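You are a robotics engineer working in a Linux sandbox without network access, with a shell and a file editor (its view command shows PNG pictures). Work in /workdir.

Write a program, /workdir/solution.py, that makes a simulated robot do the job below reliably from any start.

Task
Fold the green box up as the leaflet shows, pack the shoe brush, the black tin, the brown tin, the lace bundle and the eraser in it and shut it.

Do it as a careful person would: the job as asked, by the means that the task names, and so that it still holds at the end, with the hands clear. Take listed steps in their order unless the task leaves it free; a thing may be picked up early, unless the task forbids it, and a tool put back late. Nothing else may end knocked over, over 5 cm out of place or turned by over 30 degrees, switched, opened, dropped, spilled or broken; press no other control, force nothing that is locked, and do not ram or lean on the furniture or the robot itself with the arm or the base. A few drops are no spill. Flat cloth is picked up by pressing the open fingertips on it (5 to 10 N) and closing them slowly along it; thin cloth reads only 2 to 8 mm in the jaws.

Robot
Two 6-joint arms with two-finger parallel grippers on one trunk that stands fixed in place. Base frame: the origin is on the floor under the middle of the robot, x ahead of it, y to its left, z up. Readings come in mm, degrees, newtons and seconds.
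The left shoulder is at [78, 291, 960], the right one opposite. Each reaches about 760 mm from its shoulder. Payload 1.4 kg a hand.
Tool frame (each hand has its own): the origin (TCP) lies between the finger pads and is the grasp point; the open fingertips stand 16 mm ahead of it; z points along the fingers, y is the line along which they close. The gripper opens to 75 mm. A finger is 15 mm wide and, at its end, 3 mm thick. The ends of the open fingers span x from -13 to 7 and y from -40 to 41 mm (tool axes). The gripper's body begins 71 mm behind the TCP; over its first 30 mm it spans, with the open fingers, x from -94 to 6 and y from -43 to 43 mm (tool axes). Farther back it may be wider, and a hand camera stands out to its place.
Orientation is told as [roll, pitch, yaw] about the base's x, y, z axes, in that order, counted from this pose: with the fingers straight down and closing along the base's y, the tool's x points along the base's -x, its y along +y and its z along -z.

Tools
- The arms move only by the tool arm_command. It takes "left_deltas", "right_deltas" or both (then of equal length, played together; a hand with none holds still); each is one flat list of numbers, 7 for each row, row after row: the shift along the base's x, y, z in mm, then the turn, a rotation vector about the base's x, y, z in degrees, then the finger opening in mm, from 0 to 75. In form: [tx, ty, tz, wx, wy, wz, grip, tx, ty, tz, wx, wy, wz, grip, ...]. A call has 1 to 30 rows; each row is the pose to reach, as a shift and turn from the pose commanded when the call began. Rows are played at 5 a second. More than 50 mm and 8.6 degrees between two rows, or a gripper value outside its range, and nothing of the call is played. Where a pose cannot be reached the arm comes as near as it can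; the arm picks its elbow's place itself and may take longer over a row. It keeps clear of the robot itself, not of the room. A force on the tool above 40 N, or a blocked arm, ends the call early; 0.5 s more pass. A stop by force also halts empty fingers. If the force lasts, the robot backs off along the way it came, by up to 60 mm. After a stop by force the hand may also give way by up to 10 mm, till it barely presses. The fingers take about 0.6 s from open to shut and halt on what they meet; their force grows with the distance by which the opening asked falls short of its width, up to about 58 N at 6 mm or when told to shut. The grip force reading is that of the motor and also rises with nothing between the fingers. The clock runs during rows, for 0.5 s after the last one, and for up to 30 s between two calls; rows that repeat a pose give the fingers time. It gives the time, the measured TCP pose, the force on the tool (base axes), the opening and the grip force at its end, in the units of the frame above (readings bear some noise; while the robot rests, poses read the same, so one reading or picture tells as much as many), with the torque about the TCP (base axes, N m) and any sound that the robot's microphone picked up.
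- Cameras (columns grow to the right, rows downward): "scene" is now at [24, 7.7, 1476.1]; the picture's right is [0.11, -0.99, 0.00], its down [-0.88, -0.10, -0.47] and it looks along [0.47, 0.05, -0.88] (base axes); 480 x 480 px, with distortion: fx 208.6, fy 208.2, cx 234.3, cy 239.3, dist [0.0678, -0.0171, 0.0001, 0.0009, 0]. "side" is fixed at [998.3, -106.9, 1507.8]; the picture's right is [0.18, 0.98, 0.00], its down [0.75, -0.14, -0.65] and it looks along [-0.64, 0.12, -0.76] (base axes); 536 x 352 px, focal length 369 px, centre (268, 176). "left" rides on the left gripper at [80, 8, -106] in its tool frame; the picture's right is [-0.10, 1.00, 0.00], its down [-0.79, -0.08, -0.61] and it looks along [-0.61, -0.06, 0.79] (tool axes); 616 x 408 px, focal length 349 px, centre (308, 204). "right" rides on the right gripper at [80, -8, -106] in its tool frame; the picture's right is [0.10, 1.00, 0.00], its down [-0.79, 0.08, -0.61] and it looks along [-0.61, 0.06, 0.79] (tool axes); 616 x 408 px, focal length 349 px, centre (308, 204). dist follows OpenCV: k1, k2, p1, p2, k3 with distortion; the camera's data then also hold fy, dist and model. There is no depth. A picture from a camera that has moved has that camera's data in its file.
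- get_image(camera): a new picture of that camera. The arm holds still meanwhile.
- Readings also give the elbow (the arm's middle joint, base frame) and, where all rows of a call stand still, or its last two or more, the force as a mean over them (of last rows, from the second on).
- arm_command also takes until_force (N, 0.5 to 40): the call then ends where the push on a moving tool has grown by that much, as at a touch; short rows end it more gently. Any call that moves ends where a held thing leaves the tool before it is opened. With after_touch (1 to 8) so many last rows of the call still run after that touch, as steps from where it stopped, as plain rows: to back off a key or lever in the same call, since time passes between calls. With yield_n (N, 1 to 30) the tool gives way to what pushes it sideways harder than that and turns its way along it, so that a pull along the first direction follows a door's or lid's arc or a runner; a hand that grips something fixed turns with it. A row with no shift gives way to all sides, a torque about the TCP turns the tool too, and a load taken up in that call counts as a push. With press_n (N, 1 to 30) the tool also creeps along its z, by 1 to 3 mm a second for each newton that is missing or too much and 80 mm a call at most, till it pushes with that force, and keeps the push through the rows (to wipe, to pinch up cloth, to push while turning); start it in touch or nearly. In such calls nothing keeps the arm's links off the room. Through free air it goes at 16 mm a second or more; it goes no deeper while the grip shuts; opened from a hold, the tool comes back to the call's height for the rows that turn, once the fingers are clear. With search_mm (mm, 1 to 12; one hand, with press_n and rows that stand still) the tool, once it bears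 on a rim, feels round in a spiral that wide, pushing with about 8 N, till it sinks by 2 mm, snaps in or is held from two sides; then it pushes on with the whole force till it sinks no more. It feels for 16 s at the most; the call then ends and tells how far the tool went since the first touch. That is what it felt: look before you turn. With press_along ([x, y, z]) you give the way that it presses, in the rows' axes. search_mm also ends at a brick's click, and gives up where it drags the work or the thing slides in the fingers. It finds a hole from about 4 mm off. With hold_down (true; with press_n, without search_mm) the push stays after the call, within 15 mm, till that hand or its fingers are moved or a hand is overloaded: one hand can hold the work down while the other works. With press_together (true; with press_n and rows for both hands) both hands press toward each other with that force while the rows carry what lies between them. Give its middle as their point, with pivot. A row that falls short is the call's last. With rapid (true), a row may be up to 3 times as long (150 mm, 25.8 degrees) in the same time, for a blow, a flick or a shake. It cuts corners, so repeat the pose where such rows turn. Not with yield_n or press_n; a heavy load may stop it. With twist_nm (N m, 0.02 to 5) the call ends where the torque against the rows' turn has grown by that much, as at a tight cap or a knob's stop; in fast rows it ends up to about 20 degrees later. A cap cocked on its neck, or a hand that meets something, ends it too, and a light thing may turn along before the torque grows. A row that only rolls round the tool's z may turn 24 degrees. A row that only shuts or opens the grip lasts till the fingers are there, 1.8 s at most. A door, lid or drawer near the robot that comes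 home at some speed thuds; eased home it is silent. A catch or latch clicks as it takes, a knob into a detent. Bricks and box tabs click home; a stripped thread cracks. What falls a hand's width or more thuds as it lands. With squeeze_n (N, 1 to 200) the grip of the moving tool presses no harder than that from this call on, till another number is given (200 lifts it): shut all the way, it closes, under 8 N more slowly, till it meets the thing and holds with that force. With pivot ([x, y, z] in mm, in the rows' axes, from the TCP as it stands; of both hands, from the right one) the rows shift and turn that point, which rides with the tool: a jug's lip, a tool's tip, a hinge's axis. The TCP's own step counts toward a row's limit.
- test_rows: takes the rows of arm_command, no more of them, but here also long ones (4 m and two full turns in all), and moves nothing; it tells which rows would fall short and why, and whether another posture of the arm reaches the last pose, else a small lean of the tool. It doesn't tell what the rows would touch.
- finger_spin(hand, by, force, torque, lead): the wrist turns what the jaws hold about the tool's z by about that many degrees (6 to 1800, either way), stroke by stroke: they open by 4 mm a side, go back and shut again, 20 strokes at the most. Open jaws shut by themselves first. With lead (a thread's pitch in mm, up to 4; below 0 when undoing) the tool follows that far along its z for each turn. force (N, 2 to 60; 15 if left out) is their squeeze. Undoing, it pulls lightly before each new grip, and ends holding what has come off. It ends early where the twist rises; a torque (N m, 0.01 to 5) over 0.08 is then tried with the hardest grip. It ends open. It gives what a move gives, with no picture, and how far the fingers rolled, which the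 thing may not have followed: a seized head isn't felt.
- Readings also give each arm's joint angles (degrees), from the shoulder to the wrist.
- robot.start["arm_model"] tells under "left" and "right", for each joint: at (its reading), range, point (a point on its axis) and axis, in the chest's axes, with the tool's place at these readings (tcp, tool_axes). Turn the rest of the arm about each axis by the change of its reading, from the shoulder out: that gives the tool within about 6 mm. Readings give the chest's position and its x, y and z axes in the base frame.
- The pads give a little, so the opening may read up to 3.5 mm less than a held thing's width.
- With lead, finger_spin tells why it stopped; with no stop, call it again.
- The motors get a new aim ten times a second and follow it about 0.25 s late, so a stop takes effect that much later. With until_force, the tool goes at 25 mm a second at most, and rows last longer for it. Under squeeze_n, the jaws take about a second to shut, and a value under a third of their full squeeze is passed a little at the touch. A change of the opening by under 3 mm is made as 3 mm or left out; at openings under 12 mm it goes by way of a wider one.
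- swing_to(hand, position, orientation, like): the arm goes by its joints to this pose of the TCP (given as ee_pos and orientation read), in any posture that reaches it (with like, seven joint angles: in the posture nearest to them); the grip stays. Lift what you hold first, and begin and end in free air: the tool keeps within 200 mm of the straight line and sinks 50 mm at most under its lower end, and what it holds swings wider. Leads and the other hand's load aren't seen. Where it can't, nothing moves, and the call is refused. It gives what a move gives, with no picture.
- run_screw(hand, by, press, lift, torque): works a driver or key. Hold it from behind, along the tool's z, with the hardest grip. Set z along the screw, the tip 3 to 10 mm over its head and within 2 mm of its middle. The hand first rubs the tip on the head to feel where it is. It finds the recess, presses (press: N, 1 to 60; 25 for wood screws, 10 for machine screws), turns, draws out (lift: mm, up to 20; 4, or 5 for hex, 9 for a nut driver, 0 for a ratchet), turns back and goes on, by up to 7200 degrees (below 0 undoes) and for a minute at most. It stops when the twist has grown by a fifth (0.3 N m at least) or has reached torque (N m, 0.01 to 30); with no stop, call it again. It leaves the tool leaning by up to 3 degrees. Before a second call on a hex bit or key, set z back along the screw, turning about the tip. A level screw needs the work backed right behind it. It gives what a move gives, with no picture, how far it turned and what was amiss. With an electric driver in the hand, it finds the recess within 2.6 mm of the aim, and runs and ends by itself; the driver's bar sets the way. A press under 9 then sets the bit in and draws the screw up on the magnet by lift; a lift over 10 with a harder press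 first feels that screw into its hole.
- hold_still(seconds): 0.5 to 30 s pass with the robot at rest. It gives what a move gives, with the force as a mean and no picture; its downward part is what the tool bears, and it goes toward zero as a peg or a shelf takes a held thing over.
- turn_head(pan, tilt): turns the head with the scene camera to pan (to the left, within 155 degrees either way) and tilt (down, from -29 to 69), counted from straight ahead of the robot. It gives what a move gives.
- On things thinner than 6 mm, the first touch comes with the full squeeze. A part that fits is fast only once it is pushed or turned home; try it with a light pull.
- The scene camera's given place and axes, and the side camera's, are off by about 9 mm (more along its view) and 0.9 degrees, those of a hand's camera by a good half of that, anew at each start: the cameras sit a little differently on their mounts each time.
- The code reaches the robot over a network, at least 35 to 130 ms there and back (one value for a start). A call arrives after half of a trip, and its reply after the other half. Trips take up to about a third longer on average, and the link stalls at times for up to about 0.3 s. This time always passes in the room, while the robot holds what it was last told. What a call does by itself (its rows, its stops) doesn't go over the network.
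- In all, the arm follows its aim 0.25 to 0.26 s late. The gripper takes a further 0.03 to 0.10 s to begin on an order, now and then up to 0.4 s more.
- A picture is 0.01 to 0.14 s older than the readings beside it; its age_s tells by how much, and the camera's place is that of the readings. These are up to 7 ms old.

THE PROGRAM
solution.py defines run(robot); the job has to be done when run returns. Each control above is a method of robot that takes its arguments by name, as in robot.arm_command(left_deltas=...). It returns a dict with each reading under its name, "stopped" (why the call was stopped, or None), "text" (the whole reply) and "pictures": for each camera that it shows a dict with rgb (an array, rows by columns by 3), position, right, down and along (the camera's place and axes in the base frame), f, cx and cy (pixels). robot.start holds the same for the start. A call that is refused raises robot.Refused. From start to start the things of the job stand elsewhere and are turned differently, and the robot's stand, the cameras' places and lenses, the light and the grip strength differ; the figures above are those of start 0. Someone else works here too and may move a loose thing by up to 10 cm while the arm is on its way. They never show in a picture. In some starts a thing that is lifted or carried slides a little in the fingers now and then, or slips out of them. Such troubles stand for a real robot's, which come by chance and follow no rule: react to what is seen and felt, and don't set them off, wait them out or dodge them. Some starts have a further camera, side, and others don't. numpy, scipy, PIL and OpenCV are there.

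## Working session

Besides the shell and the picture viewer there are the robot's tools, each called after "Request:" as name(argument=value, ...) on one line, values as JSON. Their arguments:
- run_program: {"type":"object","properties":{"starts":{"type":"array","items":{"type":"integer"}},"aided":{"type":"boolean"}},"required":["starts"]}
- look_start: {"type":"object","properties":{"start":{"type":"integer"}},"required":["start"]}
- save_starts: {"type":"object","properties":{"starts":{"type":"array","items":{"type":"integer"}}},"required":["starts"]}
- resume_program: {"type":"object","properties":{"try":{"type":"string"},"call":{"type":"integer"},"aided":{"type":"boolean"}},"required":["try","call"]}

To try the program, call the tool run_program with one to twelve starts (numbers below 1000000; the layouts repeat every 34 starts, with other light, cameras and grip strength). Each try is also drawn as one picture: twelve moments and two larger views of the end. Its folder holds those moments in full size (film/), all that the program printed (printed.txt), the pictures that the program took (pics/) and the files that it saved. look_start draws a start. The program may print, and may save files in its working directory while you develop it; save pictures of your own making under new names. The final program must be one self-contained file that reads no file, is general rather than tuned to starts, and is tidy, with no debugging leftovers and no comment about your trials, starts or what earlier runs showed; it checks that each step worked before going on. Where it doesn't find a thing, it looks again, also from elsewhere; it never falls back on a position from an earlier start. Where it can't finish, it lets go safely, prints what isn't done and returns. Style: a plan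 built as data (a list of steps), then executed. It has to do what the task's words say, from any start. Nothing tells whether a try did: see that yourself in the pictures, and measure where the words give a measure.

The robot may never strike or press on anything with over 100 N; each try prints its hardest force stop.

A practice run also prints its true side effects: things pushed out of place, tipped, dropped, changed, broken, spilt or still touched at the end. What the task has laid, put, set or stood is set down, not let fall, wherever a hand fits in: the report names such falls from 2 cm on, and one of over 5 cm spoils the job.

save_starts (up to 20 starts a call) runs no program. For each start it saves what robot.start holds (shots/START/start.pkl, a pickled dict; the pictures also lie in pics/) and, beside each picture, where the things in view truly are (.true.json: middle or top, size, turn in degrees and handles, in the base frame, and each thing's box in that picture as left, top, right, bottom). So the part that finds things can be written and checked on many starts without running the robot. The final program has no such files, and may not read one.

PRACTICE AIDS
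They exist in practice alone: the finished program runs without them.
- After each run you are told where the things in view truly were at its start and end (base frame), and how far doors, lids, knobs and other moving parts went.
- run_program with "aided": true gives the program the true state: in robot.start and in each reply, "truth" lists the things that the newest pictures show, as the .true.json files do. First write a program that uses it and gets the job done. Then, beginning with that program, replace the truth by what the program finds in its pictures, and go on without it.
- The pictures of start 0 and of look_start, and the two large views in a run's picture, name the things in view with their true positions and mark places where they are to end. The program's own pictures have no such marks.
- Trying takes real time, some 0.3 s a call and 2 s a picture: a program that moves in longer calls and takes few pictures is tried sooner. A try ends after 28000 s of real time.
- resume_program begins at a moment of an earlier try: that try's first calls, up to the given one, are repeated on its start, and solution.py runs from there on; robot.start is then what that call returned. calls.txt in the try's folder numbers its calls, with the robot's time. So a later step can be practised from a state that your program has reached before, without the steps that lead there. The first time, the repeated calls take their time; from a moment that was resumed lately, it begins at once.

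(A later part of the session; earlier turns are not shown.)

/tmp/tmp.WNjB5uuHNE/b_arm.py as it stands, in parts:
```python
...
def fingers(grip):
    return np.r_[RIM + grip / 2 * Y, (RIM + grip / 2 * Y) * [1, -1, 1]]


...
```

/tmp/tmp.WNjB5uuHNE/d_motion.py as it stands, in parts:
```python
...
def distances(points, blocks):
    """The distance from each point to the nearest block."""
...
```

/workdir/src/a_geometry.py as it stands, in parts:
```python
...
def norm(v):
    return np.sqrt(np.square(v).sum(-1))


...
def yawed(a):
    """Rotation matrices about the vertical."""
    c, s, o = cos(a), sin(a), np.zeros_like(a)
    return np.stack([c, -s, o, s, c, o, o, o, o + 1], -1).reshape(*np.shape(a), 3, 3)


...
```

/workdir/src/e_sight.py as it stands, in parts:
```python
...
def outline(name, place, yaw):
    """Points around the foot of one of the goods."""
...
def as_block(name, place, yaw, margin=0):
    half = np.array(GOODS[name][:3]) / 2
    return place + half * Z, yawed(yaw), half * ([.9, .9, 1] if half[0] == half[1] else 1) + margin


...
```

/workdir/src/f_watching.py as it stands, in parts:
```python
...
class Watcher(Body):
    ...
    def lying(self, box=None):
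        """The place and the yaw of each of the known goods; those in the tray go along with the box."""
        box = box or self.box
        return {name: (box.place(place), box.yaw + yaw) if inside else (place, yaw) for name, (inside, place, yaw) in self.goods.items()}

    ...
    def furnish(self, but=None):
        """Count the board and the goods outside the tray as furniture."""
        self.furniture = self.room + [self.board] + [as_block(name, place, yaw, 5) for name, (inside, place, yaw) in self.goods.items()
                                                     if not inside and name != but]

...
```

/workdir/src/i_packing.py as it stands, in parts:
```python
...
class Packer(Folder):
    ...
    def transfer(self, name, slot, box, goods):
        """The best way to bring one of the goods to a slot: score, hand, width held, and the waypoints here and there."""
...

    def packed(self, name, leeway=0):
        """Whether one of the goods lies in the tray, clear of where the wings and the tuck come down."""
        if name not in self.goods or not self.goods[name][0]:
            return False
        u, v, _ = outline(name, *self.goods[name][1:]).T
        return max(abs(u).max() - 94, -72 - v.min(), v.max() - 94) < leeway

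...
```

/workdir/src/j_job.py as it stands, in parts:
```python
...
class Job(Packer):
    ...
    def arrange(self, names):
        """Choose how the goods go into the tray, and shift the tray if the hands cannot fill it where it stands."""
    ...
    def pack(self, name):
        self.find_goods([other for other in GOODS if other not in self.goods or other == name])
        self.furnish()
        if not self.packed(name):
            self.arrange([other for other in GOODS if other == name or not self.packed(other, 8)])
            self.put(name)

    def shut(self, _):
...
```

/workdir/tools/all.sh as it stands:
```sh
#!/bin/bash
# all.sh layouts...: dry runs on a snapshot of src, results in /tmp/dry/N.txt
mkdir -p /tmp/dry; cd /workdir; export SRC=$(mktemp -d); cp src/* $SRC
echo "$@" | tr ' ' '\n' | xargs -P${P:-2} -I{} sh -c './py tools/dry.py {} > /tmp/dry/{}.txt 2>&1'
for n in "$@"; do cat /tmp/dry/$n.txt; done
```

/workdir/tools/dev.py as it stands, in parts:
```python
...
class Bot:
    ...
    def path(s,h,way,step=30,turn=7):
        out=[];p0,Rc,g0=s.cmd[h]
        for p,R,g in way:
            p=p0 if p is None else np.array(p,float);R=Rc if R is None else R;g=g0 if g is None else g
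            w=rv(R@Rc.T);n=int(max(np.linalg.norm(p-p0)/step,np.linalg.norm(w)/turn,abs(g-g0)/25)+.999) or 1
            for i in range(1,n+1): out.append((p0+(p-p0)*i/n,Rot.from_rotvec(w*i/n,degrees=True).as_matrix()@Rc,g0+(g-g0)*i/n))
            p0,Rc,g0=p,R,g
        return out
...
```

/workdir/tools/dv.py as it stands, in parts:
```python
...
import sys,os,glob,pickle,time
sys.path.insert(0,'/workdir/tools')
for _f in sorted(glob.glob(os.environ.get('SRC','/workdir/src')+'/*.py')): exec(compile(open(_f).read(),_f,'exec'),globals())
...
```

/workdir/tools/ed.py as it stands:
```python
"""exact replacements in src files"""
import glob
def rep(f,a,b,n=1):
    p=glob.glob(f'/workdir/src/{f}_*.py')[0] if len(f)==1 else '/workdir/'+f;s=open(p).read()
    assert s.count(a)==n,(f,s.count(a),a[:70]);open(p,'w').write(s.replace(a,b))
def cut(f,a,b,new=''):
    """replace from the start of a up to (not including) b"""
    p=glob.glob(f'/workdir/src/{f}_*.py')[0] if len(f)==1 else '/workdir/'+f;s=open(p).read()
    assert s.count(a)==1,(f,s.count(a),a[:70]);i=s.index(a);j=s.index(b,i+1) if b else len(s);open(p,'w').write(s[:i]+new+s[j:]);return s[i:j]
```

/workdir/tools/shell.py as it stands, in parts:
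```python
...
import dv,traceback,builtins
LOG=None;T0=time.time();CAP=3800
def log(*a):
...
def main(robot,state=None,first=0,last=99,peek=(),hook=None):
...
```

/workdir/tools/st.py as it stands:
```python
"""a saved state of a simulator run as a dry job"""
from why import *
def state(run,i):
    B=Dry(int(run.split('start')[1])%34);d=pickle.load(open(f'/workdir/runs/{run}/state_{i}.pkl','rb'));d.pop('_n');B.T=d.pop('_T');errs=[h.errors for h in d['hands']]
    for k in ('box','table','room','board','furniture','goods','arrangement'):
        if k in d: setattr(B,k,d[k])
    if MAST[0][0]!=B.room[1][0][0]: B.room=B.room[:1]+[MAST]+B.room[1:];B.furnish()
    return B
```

View /workdir/v/a.png

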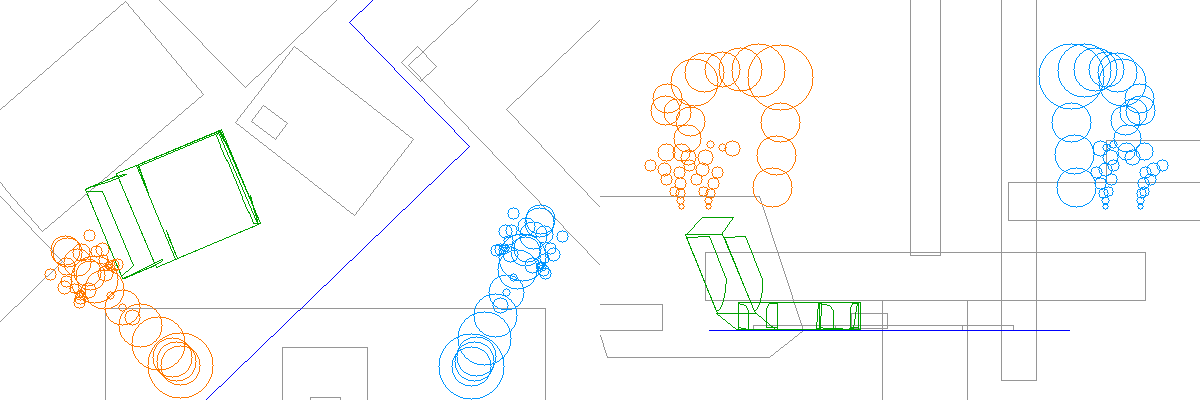

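```bash
cd /workdir; cat > /tmp/e.py <<'E'
import sys;sys.path.insert(0,'/workdir/tools')
from ed import *
rep('i','''    def packed(self, name, leeway=0):''','''    def vacancy(self, name):
        """The slot of one of the goods, or a free one near it if the others lie in its way or in that of the fingers."""
        slots, goods = self.arrangement, self.lying()
        others = [as_block(other, *(self.goods[other][1:] if self.goods[other][0] else (slot * [1, 1, 0], slot[2])))
                  for other, slot in slots.items() if other != name]
        choices = np.r_[[slots[name]], list(itertools.product(range(-76, 77, 4), range(-52, 73, 4), (0, 90)))]
        foot = np.concatenate([size * outline(name, 0 * Z, 0) for size in (.5, 1)]) + 10 * Z
        points = (choices * [1, 1, 0])[:, None] + foot @ yawed(choices[:, 2]).swapaxes(1, 2)
        room = np.minimum(np.minimum(distances(points, others), 92 - abs(points[..., 0])), 79 - abs(points[..., 1] - 9)).min(1)
        merit, best = np.minimum(room, 12) - norm((choices - choices[0]) * [1, 1, .2]) / 25 - 99 * (room < 1), (-50, slots[name])
        for i in [0] + [None] * 24:
            i = merit.argmax() if i is None else i
            score = self.transfer(name, choices[i], self.box, goods)[0]
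            if not i and score > 6 and room[i] > 2:
                return slots[name]
            best = max(best, (min(score, 14) + merit[i], choices[i]), key=lambda pair: pair[0])
            merit[norm(choices - choices[i]) < 9] = -99
        return best[1]

    def packed(self, name, leeway=0):''')
rep('j','''            self.arrange([other for other in GOODS if other == name or not self.packed(other, 8)])
''','''            names = [other for other in GOODS if other == name or not self.packed(other, 8)]
            if len(names) < len(GOODS):
                self.arrangement = {**self.arrangement, name: self.vacancy(name)}
            self.arrange(names)
''')
E
./py /tmp/e.py; cat > tools/t.py <<'E'
from st import *
for run,i in (('082_start8',19),('082_start8',18),('082_start8',17),('082_start12',19),('082_start17',19),('082_start2',19),('082_start10',19),('082_start10',18),('082_start0',19),('082_start7',19),('082_start7',17),('082_start20',19),('082_start24',19)):
    B=state(run,i);n=PLAN[i].thing;B.furnish();t=time.time();v=B.vacancy(n)
    print(run,n,B.arrangement[n],v,round(B.transfer(n,B.arrangement[n],B.box,B.lying())[0]),round(B.transfer(n,v,B.box,B.lying())[0]),round(time.time()-t,1))
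E
./py tools/t.py 2>&1 | sed 's/np.float64//g'; grep -h 'put at' runs/082_start*/log.txt | awk '{print}' | cut -c9- | paste - - - | head -20
```

```text
082_start8 eraser [-65  52  90] [-72  60  90] 0 15 1.8
082_start8 lace bundle [-66 -22  90] [-66 -22  90] 18 18 0.2
082_start8 brown tin [-11  33   0] [-20  20   0] 34 17 3.9
082_start12 eraser [ 64 -36  90] [ 64 -36  90] 16 16 0.2
082_start17 eraser [-64 -36  90] [-64 -36  90] 24 24 0.1
082_start2 eraser [ 64 -36  90] [ 64 -36  90] 19 19 0.2
082_start10 eraser [-64 -36  90] [-64 -36  90] 13 13 0.2
082_start10 lace bundle [-66  38  90] [-66  38  90] 21 21 0.4
082_start0 eraser [-64 -36  90] [-64 -36  90] 23 23 0.2
082_start7 eraser [-64 -36  90] [-64 -36  90] 5 5 2.1
082_start7 brown tin [-11  33   0] [-16  16   0] 25 20 2.7
082_start20 eraser [-64 -36  90] [-72 -44  90] 8 10 2.2
082_start24 eraser [-65  52  90] [-72  60  90] 5 16 1.7
 [ 24. -32.  14.] 2 slot [ 23 -36   0]	 [51. 34. 13.] -34 slot [54 33  0]	 [-15.  34.  13.] -83 slot [-11  33   0]
 [-67.  44.  12.] -93 slot [-66  38  90]	 [-67. -37.  13.] -1 slot [-64 -36  90]	 [ 19. -29.  14.] 0 slot [ 23 -36   0]
 [47. 38. 13.] -35 slot [54 33  0]	 [-14.  35.  13.] -41 slot [-11  33   0]	 [-70.  34.  12.] 90 slot [-66  38  90]
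 [-64. -38.  13.] 0 slot [-64 -36  90]	 [-21. -33.  14.] 179 slot [-23 -36   0]	 [-55.  35.  13.] 48 slot [-54  33   0]
 [17. 38. 13.] 141 slot [11 33  0]	 [68. 38. 12.] -89 slot [66 38 90]	 [ 67. -31.  13.] 179 slot [ 64 -36  90]
 [ 23. -36.  14.] 0 slot [ 23 -36   0]	 [58. 34. 13.] -59 slot [54 33  0]	 [-8. 35. 13.] -70 slot [-11  33   0]
 [-64.  47.  12.] 91 slot [-66  38  90]	 [-61. -33.  13.] 0 slot [-64 -36  90]	 [-22. -34.  14.] -180 slot [-23 -36   0]
 [-49.  25.  13.] 84 slot [-54  33   0]	 [13. 27. 13.] 94 slot [11 33  0]	 [64. 32. 12.] 88 slot [66 38 90]
 [ 63. -42.  13.] -2 slot [ 64 -36  90]	 [  8. -33.  14.] 1 slot [ 23 -36   0]	 [56. 29. 13.] -74 slot [54 33  0]
 [-12.  35.  13.] -78 slot [-11  33   0]	 [-65.  33.  12.] 88 slot [-66  38  90]	 [-60. -41.  13.] 178 slot [-64 -36  90]
 [ 24. -31.  14.] -180 slot [ 23 -36   0]	 [45. 34. 13.] -140 slot [54 33  0]	 [-18.  39.  13.] 92 slot [-11  33   0]
 [-67. -14.  12.] 89 slot [-66 -22  90]	 [-66.  63.  13.] 1 slot [-65  52  90]	 [ 21. -38.  14.] 1 slot [ 23 -36   0]
 [44. 30. 13.] 30 slot [54 33  0]	 [-13.  29.  13.] -43 slot [-11  33   0]	 [-68.  33.  12.] 89 slot [-66  38  90]
 [-66. -38.  13.] -180 slot [-64 -36  90]	 [ 15. -33.  14.] -180 slot [ 23 -36   0]	 [40. 25. 13.] -140 slot [54 33  0]
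 [-18.  36.  13.] -119 slot [-11  33   0]	 [-67. -18.  12.] 89 slot [-66 -22  90]	
```

```bash
cd /workdir; cat > tools/t.py <<'E'
from st import *
for run in sys.argv[1:]:
    B=state(run,20);B.furnish();B.out=[];t=time.time();w=B.box.where
    try: B.shut('box');e=''
    except Trouble as x: e=x
    print(run,w.round(),*B.out,e,B.last[2] and B.last[2].name,B.box.folds['lid'],B.felt,round(time.time()-t),flush=True)
E
./py tools/t.py 082_start0 082_start12 082_start17 082_start2 081_start1 2>&1 | sed 's/np.float64//g' & ./py tools/t.py 082_start10 082_start7 082_start20 082_start24 2>&1 | sed 's/np.float64//g'; wait
```

```text
082_start10 [385. 152.   7.] l23  ['shutting', -50, -1, 15, -20] 90 {'tabs': False, 'box': np.True_} 1
082_start7 [332.  93. -21.] l23  ['shutting', 50, -1, 15, -5] 90 {'tabs': False, 'box': np.True_} 1
082_start20 [337.  42. -26.] l24  ['shutting', 50, -1, 15, -5] 90 {'tabs': False, 'box': np.True_} 1
082_start24 [424. 228.  40.] >-36,31,-4 l30 l21  ['shutting', 50, -1, 15, -20] 90 {'tabs': False, 'box': np.True_} 6
082_start0 [433.  90. 437.] >-14,-66,-18 r30 r25  ['shutting', -50, -1, 15, -20] 90 {'tabs': False, 'box': np.True_} 6
082_start12 [379.  66. 209.] >54,-16,3 l30 r21  ['shutting', 50, 1, -15, -5] 90 {'tabs': False, 'box': np.True_} 5
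082_start17 [441.  66.  67.] >-26,18,51 l30 l26  ['shutting', 50, 1, -15, -5] 90 {'tabs': False, 'box': np.True_} 6
082_start2 [333.  47.   5.] >8,96,3 l30 l23  ['shutting', -50, -1, 0, -20] 90 {'tabs': False, 'box': np.True_} 6
081_start1 [441. 100.  71.] >-81,83,-51 l30 l25  ['shutting', 50, -1, 15, -20] 90 {'tabs': False, 'box': np.True_} 7
```

```bash
cd /workdir; for n in 0 14 29 17 24; do echo "== $n"; grep -v '^  #\|^   spot\|^   miss\|^  put' runs/082_start$n/log.txt | grep -B3 '^[a-z]' | grep -v '^--' | cut -c1-190 | sed '/^20 shut/,$d' | head -24; done
```

```text
== 0
  go l28 [carrying, left, 0, -15, 1] None
11 raise the lid #529 t=1126 real=1976 cpu=135 rows=3204
  go l13 [swinging, tuck, (-60, 362), -1, 20, -20, 60] (array([101.5, -60. ]), 487)
raise the lid: a move was cut short: left hand out of reach, approached as far as the arm can: row 2 (row 2: the arm would meet the robot's body; short by 13.0 mm and 0.0 degrees)
  go r30 [carrying, left, 0, 0, 1] None
  go r26 [pinching, tuck, (0, 345), -50, -1, 130, {back: 24}] (array([101.5,  20. ]), 281)
15 pack the shoe brush #714 t=1532 real=2690 cpu=174 rows=4392
pack the shoe brush: the hands find no room to pack the shoe brush
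== 14
11 raise the lid #434 t=944 real=1611 cpu=108 rows=2797
  go l14 [swinging, tuck, (-60, 362), -1, 20, -20, 60] (array([101.5, -60. ]), 474)
   ! 441 ['stopped in row 6 (right hand): the arm was blocked; the commanded pose is now the measured one']
raise the lid: a move was cut short: stopped in row 6 (right hand): the arm was blocked; the commanded pose is now the measured one
  go r30 [carrying, left, 0, -30, -1] None
  go l25 [pinching, tuck, (0, 345), -50, -1, 130, {back: 24}] (array([101.5, -60. ]), 187)
15 pack the shoe brush #594 t=1293 real=2207 cpu=150 rows=3788
pack the shoe brush: the fingers did not get hold of the shoe brush
  shift [-19. -87.   1.]
  go r30 [carrying, left, 0, -15, -1] None
pack the shoe brush: the fingers did not get hold of the shoe brush
pack the shoe brush: the fingers did not get hold of the shoe brush
pack the shoe brush: the shoe brush does not lie still
pack the shoe brush: the fingers did not get hold of the shoe brush
pack the shoe brush: the fingers did not get hold of the shoe brush
pack the shoe brush: the fingers did not get hold of the shoe brush
pack the shoe brush: the fingers did not get hold of the shoe brush
stopped at 15: could not pack the shoe brush
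== 29
  go l30 [spanning, right, -70, -1, 0] None
1 raise the right side #99 t=215 real=360 cpu=15 rows=778
  go l23 [lifting, right, right, (154.4, -35), 1, 0, 0] (array([-40., -60.]), 346)
raise the right side: a move was cut short: right hand out of reach, approached as far as the arm can: row 6 (row 6: the arm would meet the robot's body; short by 22.0 mm and 4.0 degrees)
  go l26 [carrying, right, 0, 0, -1] None
  go l20 [pinching, right wing, (136.0, 289), -90.0, -1.0, 100, {tuck: 0}] (array([-45., -35.]), 176)
  go l18 [pinching, right wing, (136.0, 289), -98.0, -1.0, 162, {back: 65, tuck: -25}] (array([-45.,  10.]), 200)
better, place = self.survey(moves, spots, press)
== 17
16 pack the black tin #656 t=1407 real=2545 cpu=149 rows=4188
17 pack the brown tin #688 t=1442 real=2615 cpu=151 rows=4291
18 pack the lace bundle #710 t=1474 real=2678 cpu=152 rows=4399
pack the lace bundle: the fingers did not get hold of the lace bundle
== 24
  go l30 [carrying, left, -40, 0, 1] None
  go l20 [shutting, 50, -1, 15, -30] (array([-101.5,  -60. ]), 491)
   ! 896 ['stopped in row 4 (left hand): the force on the tool passed its limit at 42 N (the readings are from after the ']
shut the lid: a move was cut short: stopped in row 4 (left hand): the force on the tool passed its limit at 42 N (the readings are from after the stop); the commanded pose is now the measure
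  go l18 [shutting, 50, -1, 15, -10] (array([-90., -89.]), 486)
   ! 925 ['stopped in row 8 (left hand): the force on the tool passed its limit at 45 N (the readings are from after the ']
shut the lid: a move was cut short: stopped in row 8 (left hand): the force on the tool passed its limit at 45 N (the readings are from after the stop); the commanded pose is now the measure
  go l24 [carrying, right, 0, 15, -1] None
  go l22 [shutting, 0, -1, 15, -10] (array([101.5, -60. ]), 487)
   ! 968 ['stopped in row 8 (left hand): the force on the tool passed its limit at 43 N (the readings are from after the ']
shut the lid: a move was cut short: stopped in row 8 (left hand): the force on the tool passed its limit at 43 N (the readings are from after the stop); the commanded pose is now the measure
fold the tuck in: the hands find no room to work
ile "/workdir/src/f_watching.py", line 123, in lookout
```

```bash
cd /workdir; sed -i 's/CAP=3800/CAP=4200/' tools/shell.py; cat > solution.py <<'E'
import sys;sys.path.insert(0,'/workdir/tools')
from shell import *
def run(robot): main(robot,peek=(20,))
E
cat tools/dv.py; timeout 500 ./py tools/dry.py 12
```

```text
"""development shell: loads src/*"""
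import sys,os,glob,pickle,time
sys.path.insert(0,'/workdir/tools')
for _f in sorted(glob.glob(os.environ.get('SRC','/workdir/src')+'/*.py')): exec(compile(open(_f).read(),_f,'exec'),globals())
np.set_printoptions(precision=1,suppress=True,linewidth=200)
TN={'left side':'left','right side':'right','front wall':'front','wall top':'top','inner wall':'inner','back wall':'back','left lid wing':'left wing','right lid wing':'right wing','lid flap':'tuck','tuck flap':'tuck','tuck':'tuck'}
def things(r): t=r.get('truth',[]);return {x['name']:x for x in (t['things'] if isinstance(t,dict) else t)}
def short(n): return n if ' ' not in n else ''.join(w[0] for w in n.split())
12) 0: l30 | 1: l30 | 2: l30 | 3: r15 | 4: l18 | 5: r30 | 6: l25 | 7: r24 | 8: r16 | 9: >123,16,15 l30 r27 | 10: r21 | 11: >-56,31,-10 r30 l24 | 12: l18 l17 | 13: l20 l18 | 14: >-2,-11,33 r28 r26 | 15: r26/28 | 16: r29/35 | 17: r31/42 | 18: r6/7 | 19: r16/22 | 20: >-57,-70,-12 l28 r25 | cpu 53 rows 3462 MB 254
```

```bash
cd /workdir; (P=1 nohup nice -n 19 tools/all.sh 1 3 4 9 11 13 15 16 18 19 21 22 23 25 27 28 31 32 > /tmp/dryall.txt 2>&1 &) ; echo started
```

```text
started
```

Request:
run_program(starts=[0,7,20,24,5,8,14,29,6,26,30,33], aided=true)

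```text
start 0: the program ran to its end; ended at 1362 s after 615 calls; force stops 1, the hardest at 42 N; side effects: none; picture: runs/083_start0/film.png
truly, at the start (base frame, mm): green box middle [334.0, 229.0, 741.0], turned 37.0 degrees; shoe brush middle [620.0, -55.0, 760.0], turned -33.0 degrees; green box inside top [333.0, 230.0, 743.0], turned 37.0 degrees; black tin middle [635.0, 49.0, 759.0], turned -33.0 degrees; brown tin middle [710.0, -1.0, 759.0], turned -33.0 degrees; lace bundle middle [532.0, -117.0, 758.0], turned -33.0 degrees; eraser middle [614.0, -171.0, 759.0], turned -33.0 degrees; green box left side middle [232.0, 151.0, 741.0], turned to 0.0 degrees (shut 90.0, open 0.0); green box left front ear middle [304.0, 58.0, 741.0], turned to -0.0 degrees (shut 90.0, open 0.0); green box front wall middle [406.0, 135.0, 741.0], turned to -0.0 degrees (shut 90.0, open 0.0); green box wall top middle [424.0, 111.0, 741.0], turned to -0.0 degrees (shut 90.0, open 0.0); green box inner wall middle [442.0, 88.0, 741.0], turned to -0.0 degrees (shut 90.0, open 0.0); green box left back ear middle [161.0, 244.0, 741.0], turned to 0.0 degrees (shut 90.0, open 0.0); green box back wall middle [262.0, 323.0, 741.0], turned to -0.0 degrees (shut 90.0, open 0.0); green box right side middle [436.0, 307.0, 741.0], turned to 0.0 degrees (shut 90.0, open 0.0); green box right front ear middle [507.0, 213.0, 741.0], turned to -0.0 degrees (shut 90.0, open 0.0)
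truly, at the end (base frame, mm): green box middle [355.0, 70.0, 742.0], turned 159.0 degrees; shoe brush middle [620.0, -55.0, 760.0], turned -33.0 degrees; green box inside top [355.0, 69.0, 743.0], turned 159.0 degrees; black tin middle [635.0, 49.0, 759.0], turned -33.0 degrees; brown tin middle [710.0, -1.0, 759.0], turned -33.0 degrees; lace bundle middle [532.0, -117.0, 758.0], turned -33.0 degrees; eraser middle [614.0, -171.0, 759.0], turned -33.0 degrees; green box lid flap middle [236.0, -248.0, 738.0], turned to -0.2 degrees (shut 90.0, open 0.0); green box left lid wing middle [383.0, -191.0, 740.0], turned to 1.2 degrees (shut 90.0, open 0.0); yellow duster middle [370.0, 666.0, 756.0], its own corners [[408.0, 772.0, 741.0], [469.0, 674.0, 741.0], [448.0, 602.0, 771.0], [288.0, 590.0, 741.0]], 36% lying open; green box lid middle [274.0, -146.0, 740.0], turned to -1.1 degrees (shut 90.0, open 0.0); green box inner wall middle [403.0, 199.0, 812.0], turned to 1.4 degrees (shut 90.0, open 0.0); green box right front ear middle [319.0, 180.0, 769.0], turned to 86.3 degrees (shut 90.0, open 0.0); red flannel middle [186.0, 760.0, 758.0], its own corners [[109.0, 757.0, 741.0], [207.0, 703.0, 741.0], [313.0, 782.0, 741.0], [146.0, 878.0, 741.0]], 35% lying open; green box wall top middle [400.0, 191.0, 784.0], turned to 25.3 degrees (shut 90.0, open 0.0); green box right lid wing middle [163.0, -108.0, 740.0], turned to 0.3 degrees (shut 90.0, open 0.0)
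truly, parts that move: green box left side turns from 90 (shut) to 0 (open) degrees: 0 at the start, 0 to 147.2 on the way, 84.1 at the end; green box left front ear turns from 90 (shut) to 0 (open) degrees: -0 at the start, -29 to 143.3 on the way, 84.8 at the end; green box front wall turns from 90 (shut) to 0 (open) degrees: -0 at the start, -6.6 to 84.2 on the way, 47 at the end; green box wall top turns from 90 (shut) to 0 (open) degrees: -0 at the start, -0 to 47.1 on the way, 25.3 at the end; green box inner wall turns from 90 (shut) to 0 (open) degrees: -0 at the start, -1.2 to 14.1 on the way, 1.4 at the end; green box left back ear turns from 90 (shut) to 0 (open) degrees: 0 at the start, -29 to 0.1 on the way, -11.4 at the end; green box back wall turns from 90 (shut) to 0 (open) degrees: -0 at the start, -0.5 to 3.7 on the way, 0.1 at the end; green box right side turns from 90 (shut) to 0 (open) degrees: 0 at the start, 0 to 155.1 on the way, 88.9 at the end
stopped at 8: could not roll the front wall over its ears and lock it t=1362 real=2540

start 7: the program ran to its end; ended at 2276 s after 1112 calls; force stops 0; side effects: kit box roll is still touched; kit box lid is still touched; kit box right side is still touched; picture: runs/083_start7/film.png
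truly, at the start (base frame, mm): green box middle [278.0, 148.0, 741.0], turned 39.0 degrees; shoe brush middle [539.0, -106.0, 760.0], turned -53.0 degrees; green box inside top [277.0, 149.0, 743.0], turned 39.0 degrees; black tin middle [587.0, -13.0, 759.0], turned -53.0 degrees; brown tin middle [641.0, -84.0, 759.0], turned -53.0 degrees; lace bundle middle [435.0, -134.0, 758.0], turned -53.0 degrees; eraser middle [494.0, -212.0, 759.0], turned -53.0 degrees; green box front wall middle [352.0, 56.0, 741.0], turned to -0.0 degrees (shut 90.0, open 0.0); green box wall top middle [371.0, 33.0, 741.0], turned to -0.0 degrees (shut 90.0, open 0.0); green box inner wall middle [390.0, 10.0, 741.0], turned to -0.0 degrees (shut 90.0, open 0.0); green box right side middle [377.0, 229.0, 741.0], turned to 0.0 degrees (shut 90.0, open 0.0); green box left side middle [178.0, 67.0, 741.0], turned to 0.0 degrees (shut 90.0, open 0.0); green box right front ear middle [451.0, 138.0, 741.0], turned to -0.0 degrees (shut 90.0, open 0.0); green box left front ear middle [253.0, -24.0, 741.0], turned to -0.0 degrees (shut 90.0, open 0.0); green box back wall middle [203.0, 240.0, 741.0], turned to -0.0 degrees (shut 90.0, open 0.0); goods board middle [535.0, -109.0, 744.0], turned -53.0 degrees
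truly, at the end (base frame, mm): green box middle [286.0, 168.0, 741.0], turned -60.0 degrees; shoe brush middle [262.0, 130.0, 754.0], turned -59.0 degrees; green box inside top [288.0, 169.0, 743.0], turned -60.0 degrees; black tin middle [334.0, 144.0, 753.0], turned -39.0 degrees; brown tin middle [287.0, 188.0, 753.0], turned -62.0 degrees; lace bundle middle [280.0, 246.0, 752.0], turned 30.0 degrees; eraser middle [218.0, 206.0, 753.0], turned -60.0 degrees; green box right side middle [337.0, 81.0, 768.0], turned to 90.5 degrees (shut 90.0, open 0.0); green box lid flap middle [289.0, 170.0, 932.0], turned to 68.9 degrees (shut 90.0, open 0.0); green box right front ear middle [246.0, 62.0, 768.0], turned to 89.6 degrees (shut 90.0, open 0.0); green box right lid wing middle [379.0, 111.0, 855.0], turned to 91.9 degrees (shut 90.0, open 0.0); green box lid middle [347.0, 204.0, 862.0], turned to 58.7 degrees (shut 90.0, open 0.0); green box right back ear middle [399.0, 151.0, 768.0], turned to 88.3 degrees (shut 90.0, open 0.0); green box wall top middle [210.0, 124.0, 795.0], turned to 86.4 degrees (shut 90.0, open 0.0); green box inner wall middle [213.0, 126.0, 769.0], turned to 92.8 degrees (shut 90.0, open 0.0); green box front wall middle [207.0, 122.0, 768.0], turned to 89.5 degrees (shut 90.0, open 0.0)
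truly, parts that move: green box front wall turns from 90 (shut) to 0 (open) degrees: -0 at the start, -0 to 90.5 on the way, 89.5 at the end; green box wall top turns from 90 (shut) to 0 (open) degrees: -0 at the start, -0 to 98.5 on the way, 86.4 at the end; green box inner wall turns from 90 (shut) to 0 (open) degrees: -0 at the start, -0 to 111 on the way, 92.8 at the end; green box right side turns from 90 (shut) to 0 (open) degrees: 0 at the start, 0 to 158.7 on the way, 90.5 at the end; green box left side turns from 90 (shut) to 0 (open) degrees: 0 at the start, 0 to 147.5 on the way, 91.4 at the end; green box right front ear turns from 90 (shut) to 0 (open) degrees: -0 at the start, -71 to 146 on the way, 89.6 at the end; green box left front ear turns from 90 (shut) to 0 (open) degrees: -0 at the start, -30.5 to 145.4 on the way, 89.6 at the end; green box back wall turns from 90 (shut) to 0 (open) degrees: -0 at the start, -1.2 to 59.7 on the way, 52.6 at the end
crash at 20 t=2276 real=4207

start 20: the program ran to its end; ended at 2145 s after 1062 calls; force stops 0; side effects: none; picture: runs/083_start20/film.png
truly, at the start (base frame, mm): green box middle [303.0, 166.0, 741.0], turned 43.0 degrees; shoe brush middle [563.0, -101.0, 760.0], turned -37.0 degrees; green box inside top [302.0, 168.0, 743.0], turned 43.0 degrees; black tin middle [585.0, 1.0, 759.0], turned -37.0 degrees; brown tin middle [656.0, -53.0, 759.0], turned -37.0 degrees; lace bundle middle [470.0, -156.0, 758.0], turned -37.0 degrees; eraser middle [548.0, -216.0, 759.0], turned -37.0 degrees; green box right side middle [397.0, 254.0, 741.0], turned to 0.0 degrees (shut 90.0, open 0.0); green box front wall middle [383.0, 80.0, 741.0], turned to -0.0 degrees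 (shut 90.0, open 0.0); green box right front ear middle [477.0, 168.0, 741.0], turned to -0.0 degrees (shut 90.0, open 0.0); green box wall top middle [404.0, 58.0, 741.0], turned to -0.0 degrees (shut 90.0, open 0.0); green box back wall middle [222.0, 253.0, 741.0], turned to -0.0 degrees (shut 90.0, open 0.0); green box inner wall middle [424.0, 36.0, 741.0], turned to -0.0 degrees (shut 90.0, open 0.0); green box right back ear middle [317.0, 340.0, 741.0], turned to 0.0 degrees (shut 90.0, open 0.0); green box left side middle [209.0, 79.0, 741.0], turned to 0.0 degrees (shut 90.0, open 0.0); box leaflet middle [539.0, 351.0, 873.0], turned -42.0 degrees
truly, at the end (base frame, mm): green box middle [354.0, 96.0, 741.0], turned -41.0 degrees; shoe brush middle [346.0, 52.0, 754.0], turned -41.0 degrees; green box inside top [355.0, 97.0, 743.0], turned -41.0 degrees; black tin middle [414.0, 88.0, 753.0], turned -82.0 degrees; brown tin middle [365.0, 129.0, 753.0], turned -88.0 degrees; lace bundle middle [326.0, 165.0, 752.0], turned 49.0 degrees; eraser middle [280.0, 110.0, 753.0], turned -42.0 degrees; yellow duster middle [299.0, 595.0, 756.0], its own corners [[337.0, 701.0, 741.0], [398.0, 603.0, 741.0], [378.0, 531.0, 771.0], [217.0, 519.0, 741.0]], 36% lying open; green box left lid wing middle [342.0, 230.0, 869.0], turned to 89.6 degrees (shut 90.0, open 0.0); red flannel middle [115.0, 689.0, 758.0], its own corners [[39.0, 687.0, 741.0], [137.0, 632.0, 741.0], [243.0, 711.0, 741.0], [76.0, 807.0, 741.0]], 35% lying open; green box lid flap middle [409.0, 158.0, 961.0], turned to 61.6 degrees (shut 90.0, open 0.0); green box left back ear middle [358.0, 210.0, 767.0], turned to 88.4 degrees (shut 90.0, open 0.0); green box lid middle [429.0, 182.0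, 868.0], turned to 47.7 degrees (shut 90.0, open 0.0); green box left side middle [278.0, 162.0, 768.0], turned to 91.4 degrees (shut 90.0, open 0.0); box leaflet middle [552.0, 369.0, 873.0], turned -46.0 degrees; yellow right-foot shoe last middle [557.0, -642.0, 1074.0], turned 144.0 degrees
truly, parts that move: green box right side turns from 90 (shut) to 0 (open) degrees: 0 at the start, 0 to 155.9 on the way, 91.4 at the end; green box front wall turns from 90 (shut) to 0 (open) degrees: -0 at the start, -0 to 90.7 on the way, 89.5 at the end; green box right front ear turns from 90 (shut) to 0 (open) degrees: -0 at the start, -59.6 to 145.5 on the way, 89.6 at the end; green box wall top turns from 90 (shut) to 0 (open) degrees: -0 at the start, -0 to 98.5 on the way, 88.9 at the end; green box back wall turns from 90 (shut) to 0 (open) degrees: -0 at the start, -2.3 to 79 on the way, 49.6 at the end; green box inner wall turns from 90 (shut) to 0 (open) degrees: -0 at the start, -0 to 108 on the way, 90.3 at the end; green box right back ear turns from 90 (shut) to 0 (open) degrees: 0 at the start, -32.3 to 147.4 on the way, 88.4 at the end; green box left side turns from 90 (shut) to 0 (open) degrees: 0 at the start, 0 to 148.3 on the way, 91.4 at the end
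stopped at 20: could not shut the lid t=2145 real=4126

start 24: the program ran to its end; ended at 2207 s after 1136 calls; force stops 0; side effects: none; picture: runs/083_start24/film.png
truly, at the start (base frame, mm): green box middle [308.0, 225.0, 741.0], turned 40.0 degrees; shoe brush middle [538.0, 10.0, 760.0], turned 130.0 degrees; green box inside top [307.0, 226.0, 743.0], turned 40.0 degrees; black tin middle [495.0, -85.0, 759.0], turned 130.0 degrees; brown tin middle [436.0, -17.0, 759.0], turned 130.0 degrees; lace bundle middle [640.0, 44.0, 758.0], turned 130.0 degrees; eraser middle [577.0, 119.0, 759.0], turned 130.0 degrees; green box left front ear middle [284.0, 52.0, 741.0], turned to -0.0 degrees (shut 90.0, open 0.0); green box right side middle [407.0, 306.0, 741.0], turned to 0.0 degrees (shut 90.0, open 0.0); green box back wall middle [233.0, 316.0, 741.0], turned to -0.0 degrees (shut 90.0, open 0.0); green box front wall middle [383.0, 133.0, 741.0], turned to -0.0 degrees (shut 90.0, open 0.0); green box left side middle [209.0, 143.0, 741.0], turned to 0.0 degrees (shut 90.0, open 0.0); green box wall top middle [402.0, 110.0, 741.0], turned to -0.0 degrees (shut 90.0, open 0.0); green box right back ear middle [332.0, 397.0, 741.0], turned to 0.0 degrees (shut 90.0, open 0.0); green box right front ear middle [482.0, 216.0, 741.0], turned to -0.0 degrees (shut 90.0, open 0.0); green box inner wall middle [421.0, 88.0, 741.0], turned to -0.0 degrees (shut 90.0, open 0.0)
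truly, at the end (base frame, mm): green box middle [330.0, 203.0, 741.0], turned 35.0 degrees; shoe brush middle [331.0, 164.0, 754.0], turned -144.0 degrees; green box inside top [329.0, 205.0, 743.0], turned 35.0 degrees; black tin middle [262.0, 194.0, 753.0], turned -137.0 degrees; brown tin middle [308.0, 232.0, 753.0], turned 126.0 degrees; lace bundle middle [393.0, 226.0, 752.0], turned 127.0 degrees; eraser middle [358.0, 278.0, 753.0], turned -143.0 degrees; green box left front ear middle [322.0, 89.0, 769.0], turned to 89.6 degrees (shut 90.0, open 0.0); green box lid flap middle [277.0, 277.0, 959.0], turned to 69.2 degrees (shut 90.0, open 0.0); green box wall top middle [381.0, 131.0, 795.0], turned to 84.9 degrees (shut 90.0, open 0.0); green box front wall middle [383.0, 129.0, 768.0], turned to 89.5 degrees (shut 90.0, open 0.0); green box inner wall middle [379.0, 134.0, 769.0], turned to 94.3 degrees (shut 90.0, open 0.0); green box left side middle [247.0, 144.0, 768.0], turned to 88.9 degrees (shut 90.0, open 0.0); green box right front ear middle [439.0, 173.0, 767.0], turned to 89.6 degrees (shut 90.0, open 0.0); green box lid middle [260.0, 301.0, 867.0], turned to 47.8 degrees (shut 90.0, open 0.0); green box right lid wing middle [350.0, 339.0, 868.0], turned to 93.9 degrees (shut 90.0, open 0.0)
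truly, parts that move: green box left front ear turns from 90 (shut) to 0 (open) degrees: -0 at the start, -33.4 to 146.2 on the way, 89.6 at the end; green box right side turns from 90 (shut) to 0 (open) degrees: 0 at the start, 0 to 156.1 on the way, 91.4 at the end; green box back wall turns from 90 (shut) to 0 (open) degrees: -0 at the start, -1 to 69.1 on the way, 47.4 at the end; green box front wall turns from 90 (shut) to 0 (open) degrees: -0 at the start, -5.4 to 91.5 on the way, 89.5 at the end; green box left side turns from 90 (shut) to 0 (open) degrees: 0 at the start, 0 to 148.1 on the way, 88.9 at the end; green box wall top turns from 90 (shut) to 0 (open) degrees: -0 at the start, -1 to 97 on the way, 84.9 at the end; green box right back ear turns from 90 (shut) to 0 (open) degrees: 0 at the start, -62.6 to 145.6 on the way, 88.3 at the end; green box right front ear turns from 90 (shut) to 0 (open) degrees: -0 at the start, -60.1 to 142.2 on the way, 89.6 at the end
crash at 20 t=2207 real=4201

start 5: the program ran to its end; ended at 1389 s after 638 calls; force stops 0; side effects: kit box roll is still touched; picture: runs/083_start5/film.png
truly, at the start (base frame, mm): green box middle [292.0, 162.0, 741.0], turned 47.0 degrees; shoe brush middle [493.0, -93.0, 760.0], turned -44.0 degrees; green box inside top [290.0, 163.0, 743.0], turned 47.0 degrees; black tin middle [527.0, 6.0, 759.0], turned -44.0 degrees; brown tin middle [592.0, -56.0, 759.0], turned -44.0 degrees; lace bundle middle [395.0, -137.0, 758.0], turned -44.0 degrees; eraser middle [466.0, -205.0, 759.0], turned -44.0 degrees; green box left front ear middle [292.0, -12.0, 741.0], turned to -0.0 degrees (shut 90.0, open 0.0); goods board middle [490.0, -97.0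, 744.0], turned -44.0 degrees; green box front wall middle [379.0, 82.0, 741.0], turned to -0.0 degrees (shut 90.0, open 0.0); green box inner wall middle [422.0, 42.0, 741.0], turned to -0.0 degrees (shut 90.0, open 0.0); green box left side middle [205.0, 67.0, 741.0], turned to 0.0 degrees (shut 90.0, open 0.0); green box wall top middle [401.0, 61.0, 741.0], turned to -0.0 degrees (shut 90.0, open 0.0); green box right side middle [378.0, 256.0, 741.0], turned to 0.0 degrees (shut 90.0, open 0.0); green box back wall middle [204.0, 242.0, 741.0], turned to -0.0 degrees (shut 90.0, open 0.0); green box right front ear middle [465.0, 176.0, 741.0], turned to -0.0 degrees (shut 90.0, open 0.0)
truly, at the end (base frame, mm): green box middle [258.0, 46.0, 741.0], turned -118.0 degrees; shoe brush middle [495.0, -97.0, 760.0], turned -43.0 degrees; green box inside top [260.0, 45.0, 743.0], turned -118.0 degrees; black tin middle [526.0, 3.0, 759.0], turned -43.0 degrees; brown tin middle [593.0, -58.0, 759.0], turned -43.0 degrees; lace bundle middle [398.0, -143.0, 758.0], turned -43.0 degrees; eraser middle [470.0, -210.0, 759.0], turned -43.0 degrees; yellow duster middle [264.0, 631.0, 756.0], its own corners [[302.0, 736.0, 741.0], [363.0, 638.0, 741.0], [342.0, 566.0, 771.0], [182.0, 555.0, 741.0]], 36% lying open; green box right lid wing middle [370.0, -148.0, 844.0], turned to 1.0 degrees (shut 90.0, open 0.0); yellow right-foot shoe last middle [522.0, -607.0, 1074.0], turned 144.0 degrees; yellow left-foot shoe last middle [430.0, -698.0, 1074.0], turned 141.0 degrees; box leaflet middle [517.0, 334.0, 873.0], turned -45.0 degrees; green box left front ear middle [215.0, 152.0, 769.0], turned to 89.6 degrees (shut 90.0, open 0.0); red flannel middle [80.0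, 725.0, 758.0], its own corners [[3.0, 722.0, 741.0], [101.0, 668.0, 741.0], [208.0, 746.0, 741.0], [40.0, 842.0, 741.0]], 35% lying open; green box lid flap middle [483.0, -74.0, 926.0], turned to 1.0 degrees (shut 90.0, open 0.0); green box left side middle [306.0, 136.0, 768.0], turned to 89.0 degrees (shut 90.0, open 0.0)
truly, parts that move: green box left front ear turns from 90 (shut) to 0 (open) degrees: -0 at the start, -29.5 to 146.1 on the way, 89.6 at the end; green box front wall turns from 90 (shut) to 0 (open) degrees: -0 at the start, -0.1 to 91.2 on the way, 89.5 at the end; green box inner wall turns from 90 (shut) to 0 (open) degrees: -0 at the start, -0 to 123.5 on the way, 93.3 at the end; green box left side turns from 90 (shut) to 0 (open) degrees: 0 at the start, 0 to 147.3 on the way, 89 at the end; green box wall top turns from 90 (shut) to 0 (open) degrees: -0 at the start, -0.1 to 87.8 on the way, 85.9 at the end; green box right side turns from 90 (shut) to 0 (open) degrees: 0 at the start, 0 to 148.1 on the way, 90.5 at the end; green box back wall turns from 90 (shut) to 0 (open) degrees: -0 at the start, -0.6 to 78.9 on the way, 35.7 at the end; green box right front ear turns from 90 (shut) to 0 (open) degrees: -0 at the start, -33.3 to 146.4 on the way, 89.6 at the end
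stopped at 12: could not fold the right wing in t=1389 real=2820

start 8: the program ran to its end; ended at 2009 s after 928 calls; force stops 0; side effects: none; picture: runs/083_start8/film.png
truly, at the start (base frame, mm): green box middle [257.0, 241.0, 741.0], turned 38.0 degrees; shoe brush middle [519.0, -1.0, 760.0], turned 142.0 degrees; green box inside top [256.0, 243.0, 743.0], turned 38.0 degrees; black tin middle [496.0, -103.0, 759.0], turned 142.0 degrees; brown tin middle [425.0, -48.0, 759.0], turned 142.0 degrees; lace bundle middle [612.0, 54.0, 758.0], turned 142.0 degrees; eraser middle [534.0, 114.0, 759.0], turned 142.0 degrees; green box right side middle [358.0, 321.0, 741.0], turned to 0.0 degrees (shut 90.0, open 0.0); green box right front ear middle [430.0, 228.0, 741.0], turned to -0.0 degrees (shut 90.0, open 0.0); green box front wall middle [330.0, 148.0, 741.0], turned to -0.0 degrees (shut 90.0, open 0.0); green box wall top middle [349.0, 125.0, 741.0], turned to -0.0 degrees (shut 90.0, open 0.0); green box right back ear middle [285.0, 413.0, 741.0], turned to 0.0 degrees (shut 90.0, open 0.0); green box inner wall middle [367.0, 102.0, 741.0], turned to -0.0 degrees (shut 90.0, open 0.0); green box back wall middle [184.0, 334.0, 741.0], turned to -0.0 degrees (shut 90.0, open 0.0); yellow left-foot shoe last middle [430.0, -627.0, 1074.0], turned 141.0 degrees; yellow right-foot shoe last middle [522.0, -536.0, 1074.0], turned 144.0 degrees
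truly, at the end (base frame, mm): green box middle [314.0, 137.0, 741.0], turned -36.0 degrees; shoe brush middle [267.0, 123.0, 754.0], turned 144.0 degrees; green box inside top [315.0, 139.0, 743.0], turned -36.0 degrees; black tin middle [289.0, 192.0, 753.0], turned -24.0 degrees; brown tin middle [336.0, 158.0, 753.0], turned -164.0 degrees; lace bundle middle [388.0, 129.0, 752.0], turned -127.0 degrees; eraser middle [337.0, 65.0, 753.0], turned -36.0 degrees; yellow right-foot shoe last middle [522.0, -536.0, 1074.0], turned 144.0 degrees; yellow left-foot shoe last middle [430.0, -627.0, 1074.0], turned 141.0 degrees; green box left back ear middle [307.0, 251.0, 767.0], turned to 89.5 degrees (shut 90.0, open 0.0); yellow duster middle [264.0, 701.0, 756.0], its own corners [[302.0, 807.0, 741.0], [363.0, 709.0, 741.0], [342.0, 637.0, 771.0], [182.0, 625.0, 741.0]], 36% lying open; box leaflet middle [514.0, 460.0, 873.0], turned -49.0 degrees; green box left lid wing middle [238.0, 196.0, 773.0], turned to 93.5 degrees (shut 90.0, open 0.0); green box left side middle [232.0, 196.0, 768.0], turned to 91.4 degrees (shut 90.0, open 0.0); green box back wall middle [368.0, 213.0, 768.0], turned to 87.6 degrees (shut 90.0, open 0.0); green box lid middle [318.0, 143.0, 794.0], turned to 92.6 degrees (shut 90.0, open 0.0)
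truly, parts that move: green box right side turns from 90 (shut) to 0 (open) degrees: 0 at the start, 0 to 157.9 on the way, 89.5 at the end; green box right front ear turns from 90 (shut) to 0 (open) degrees: -0 at the start, -68.6 to 143.9 on the way, 89.6 at the end; green box front wall turns from 90 (shut) to 0 (open) degrees: -0 at the start, -4.3 to 90.6 on the way, 89.5 at the end; green box wall top turns from 90 (shut) to 0 (open) degrees: -0 at the start, -0 to 98.6 on the way, 92 at the end; green box right back ear turns from 90 (shut) to 0 (open) degrees: 0 at the start, -68.6 to 148.6 on the way, 89.5 at the end; green box inner wall turns from 90 (shut) to 0 (open) degrees: -0 at the start, -0 to 109.5 on the way, 87.3 at the end; green box back wall turns from 90 (shut) to 0 (open) degrees: -0 at the start, -0.7 to 87.6 on the way, 87.6 at the end; green box right lid wing turns from 90 (shut) to 0 (open) degrees: 0 at the start, -1.6 to 157 on the way, 92.4 at the end
finished t=2009 real=3464

start 14: the program ran to its end; ended at 1743 s after 866 calls; force stops 0; side effects: none; picture: runs/083_start14/film.png
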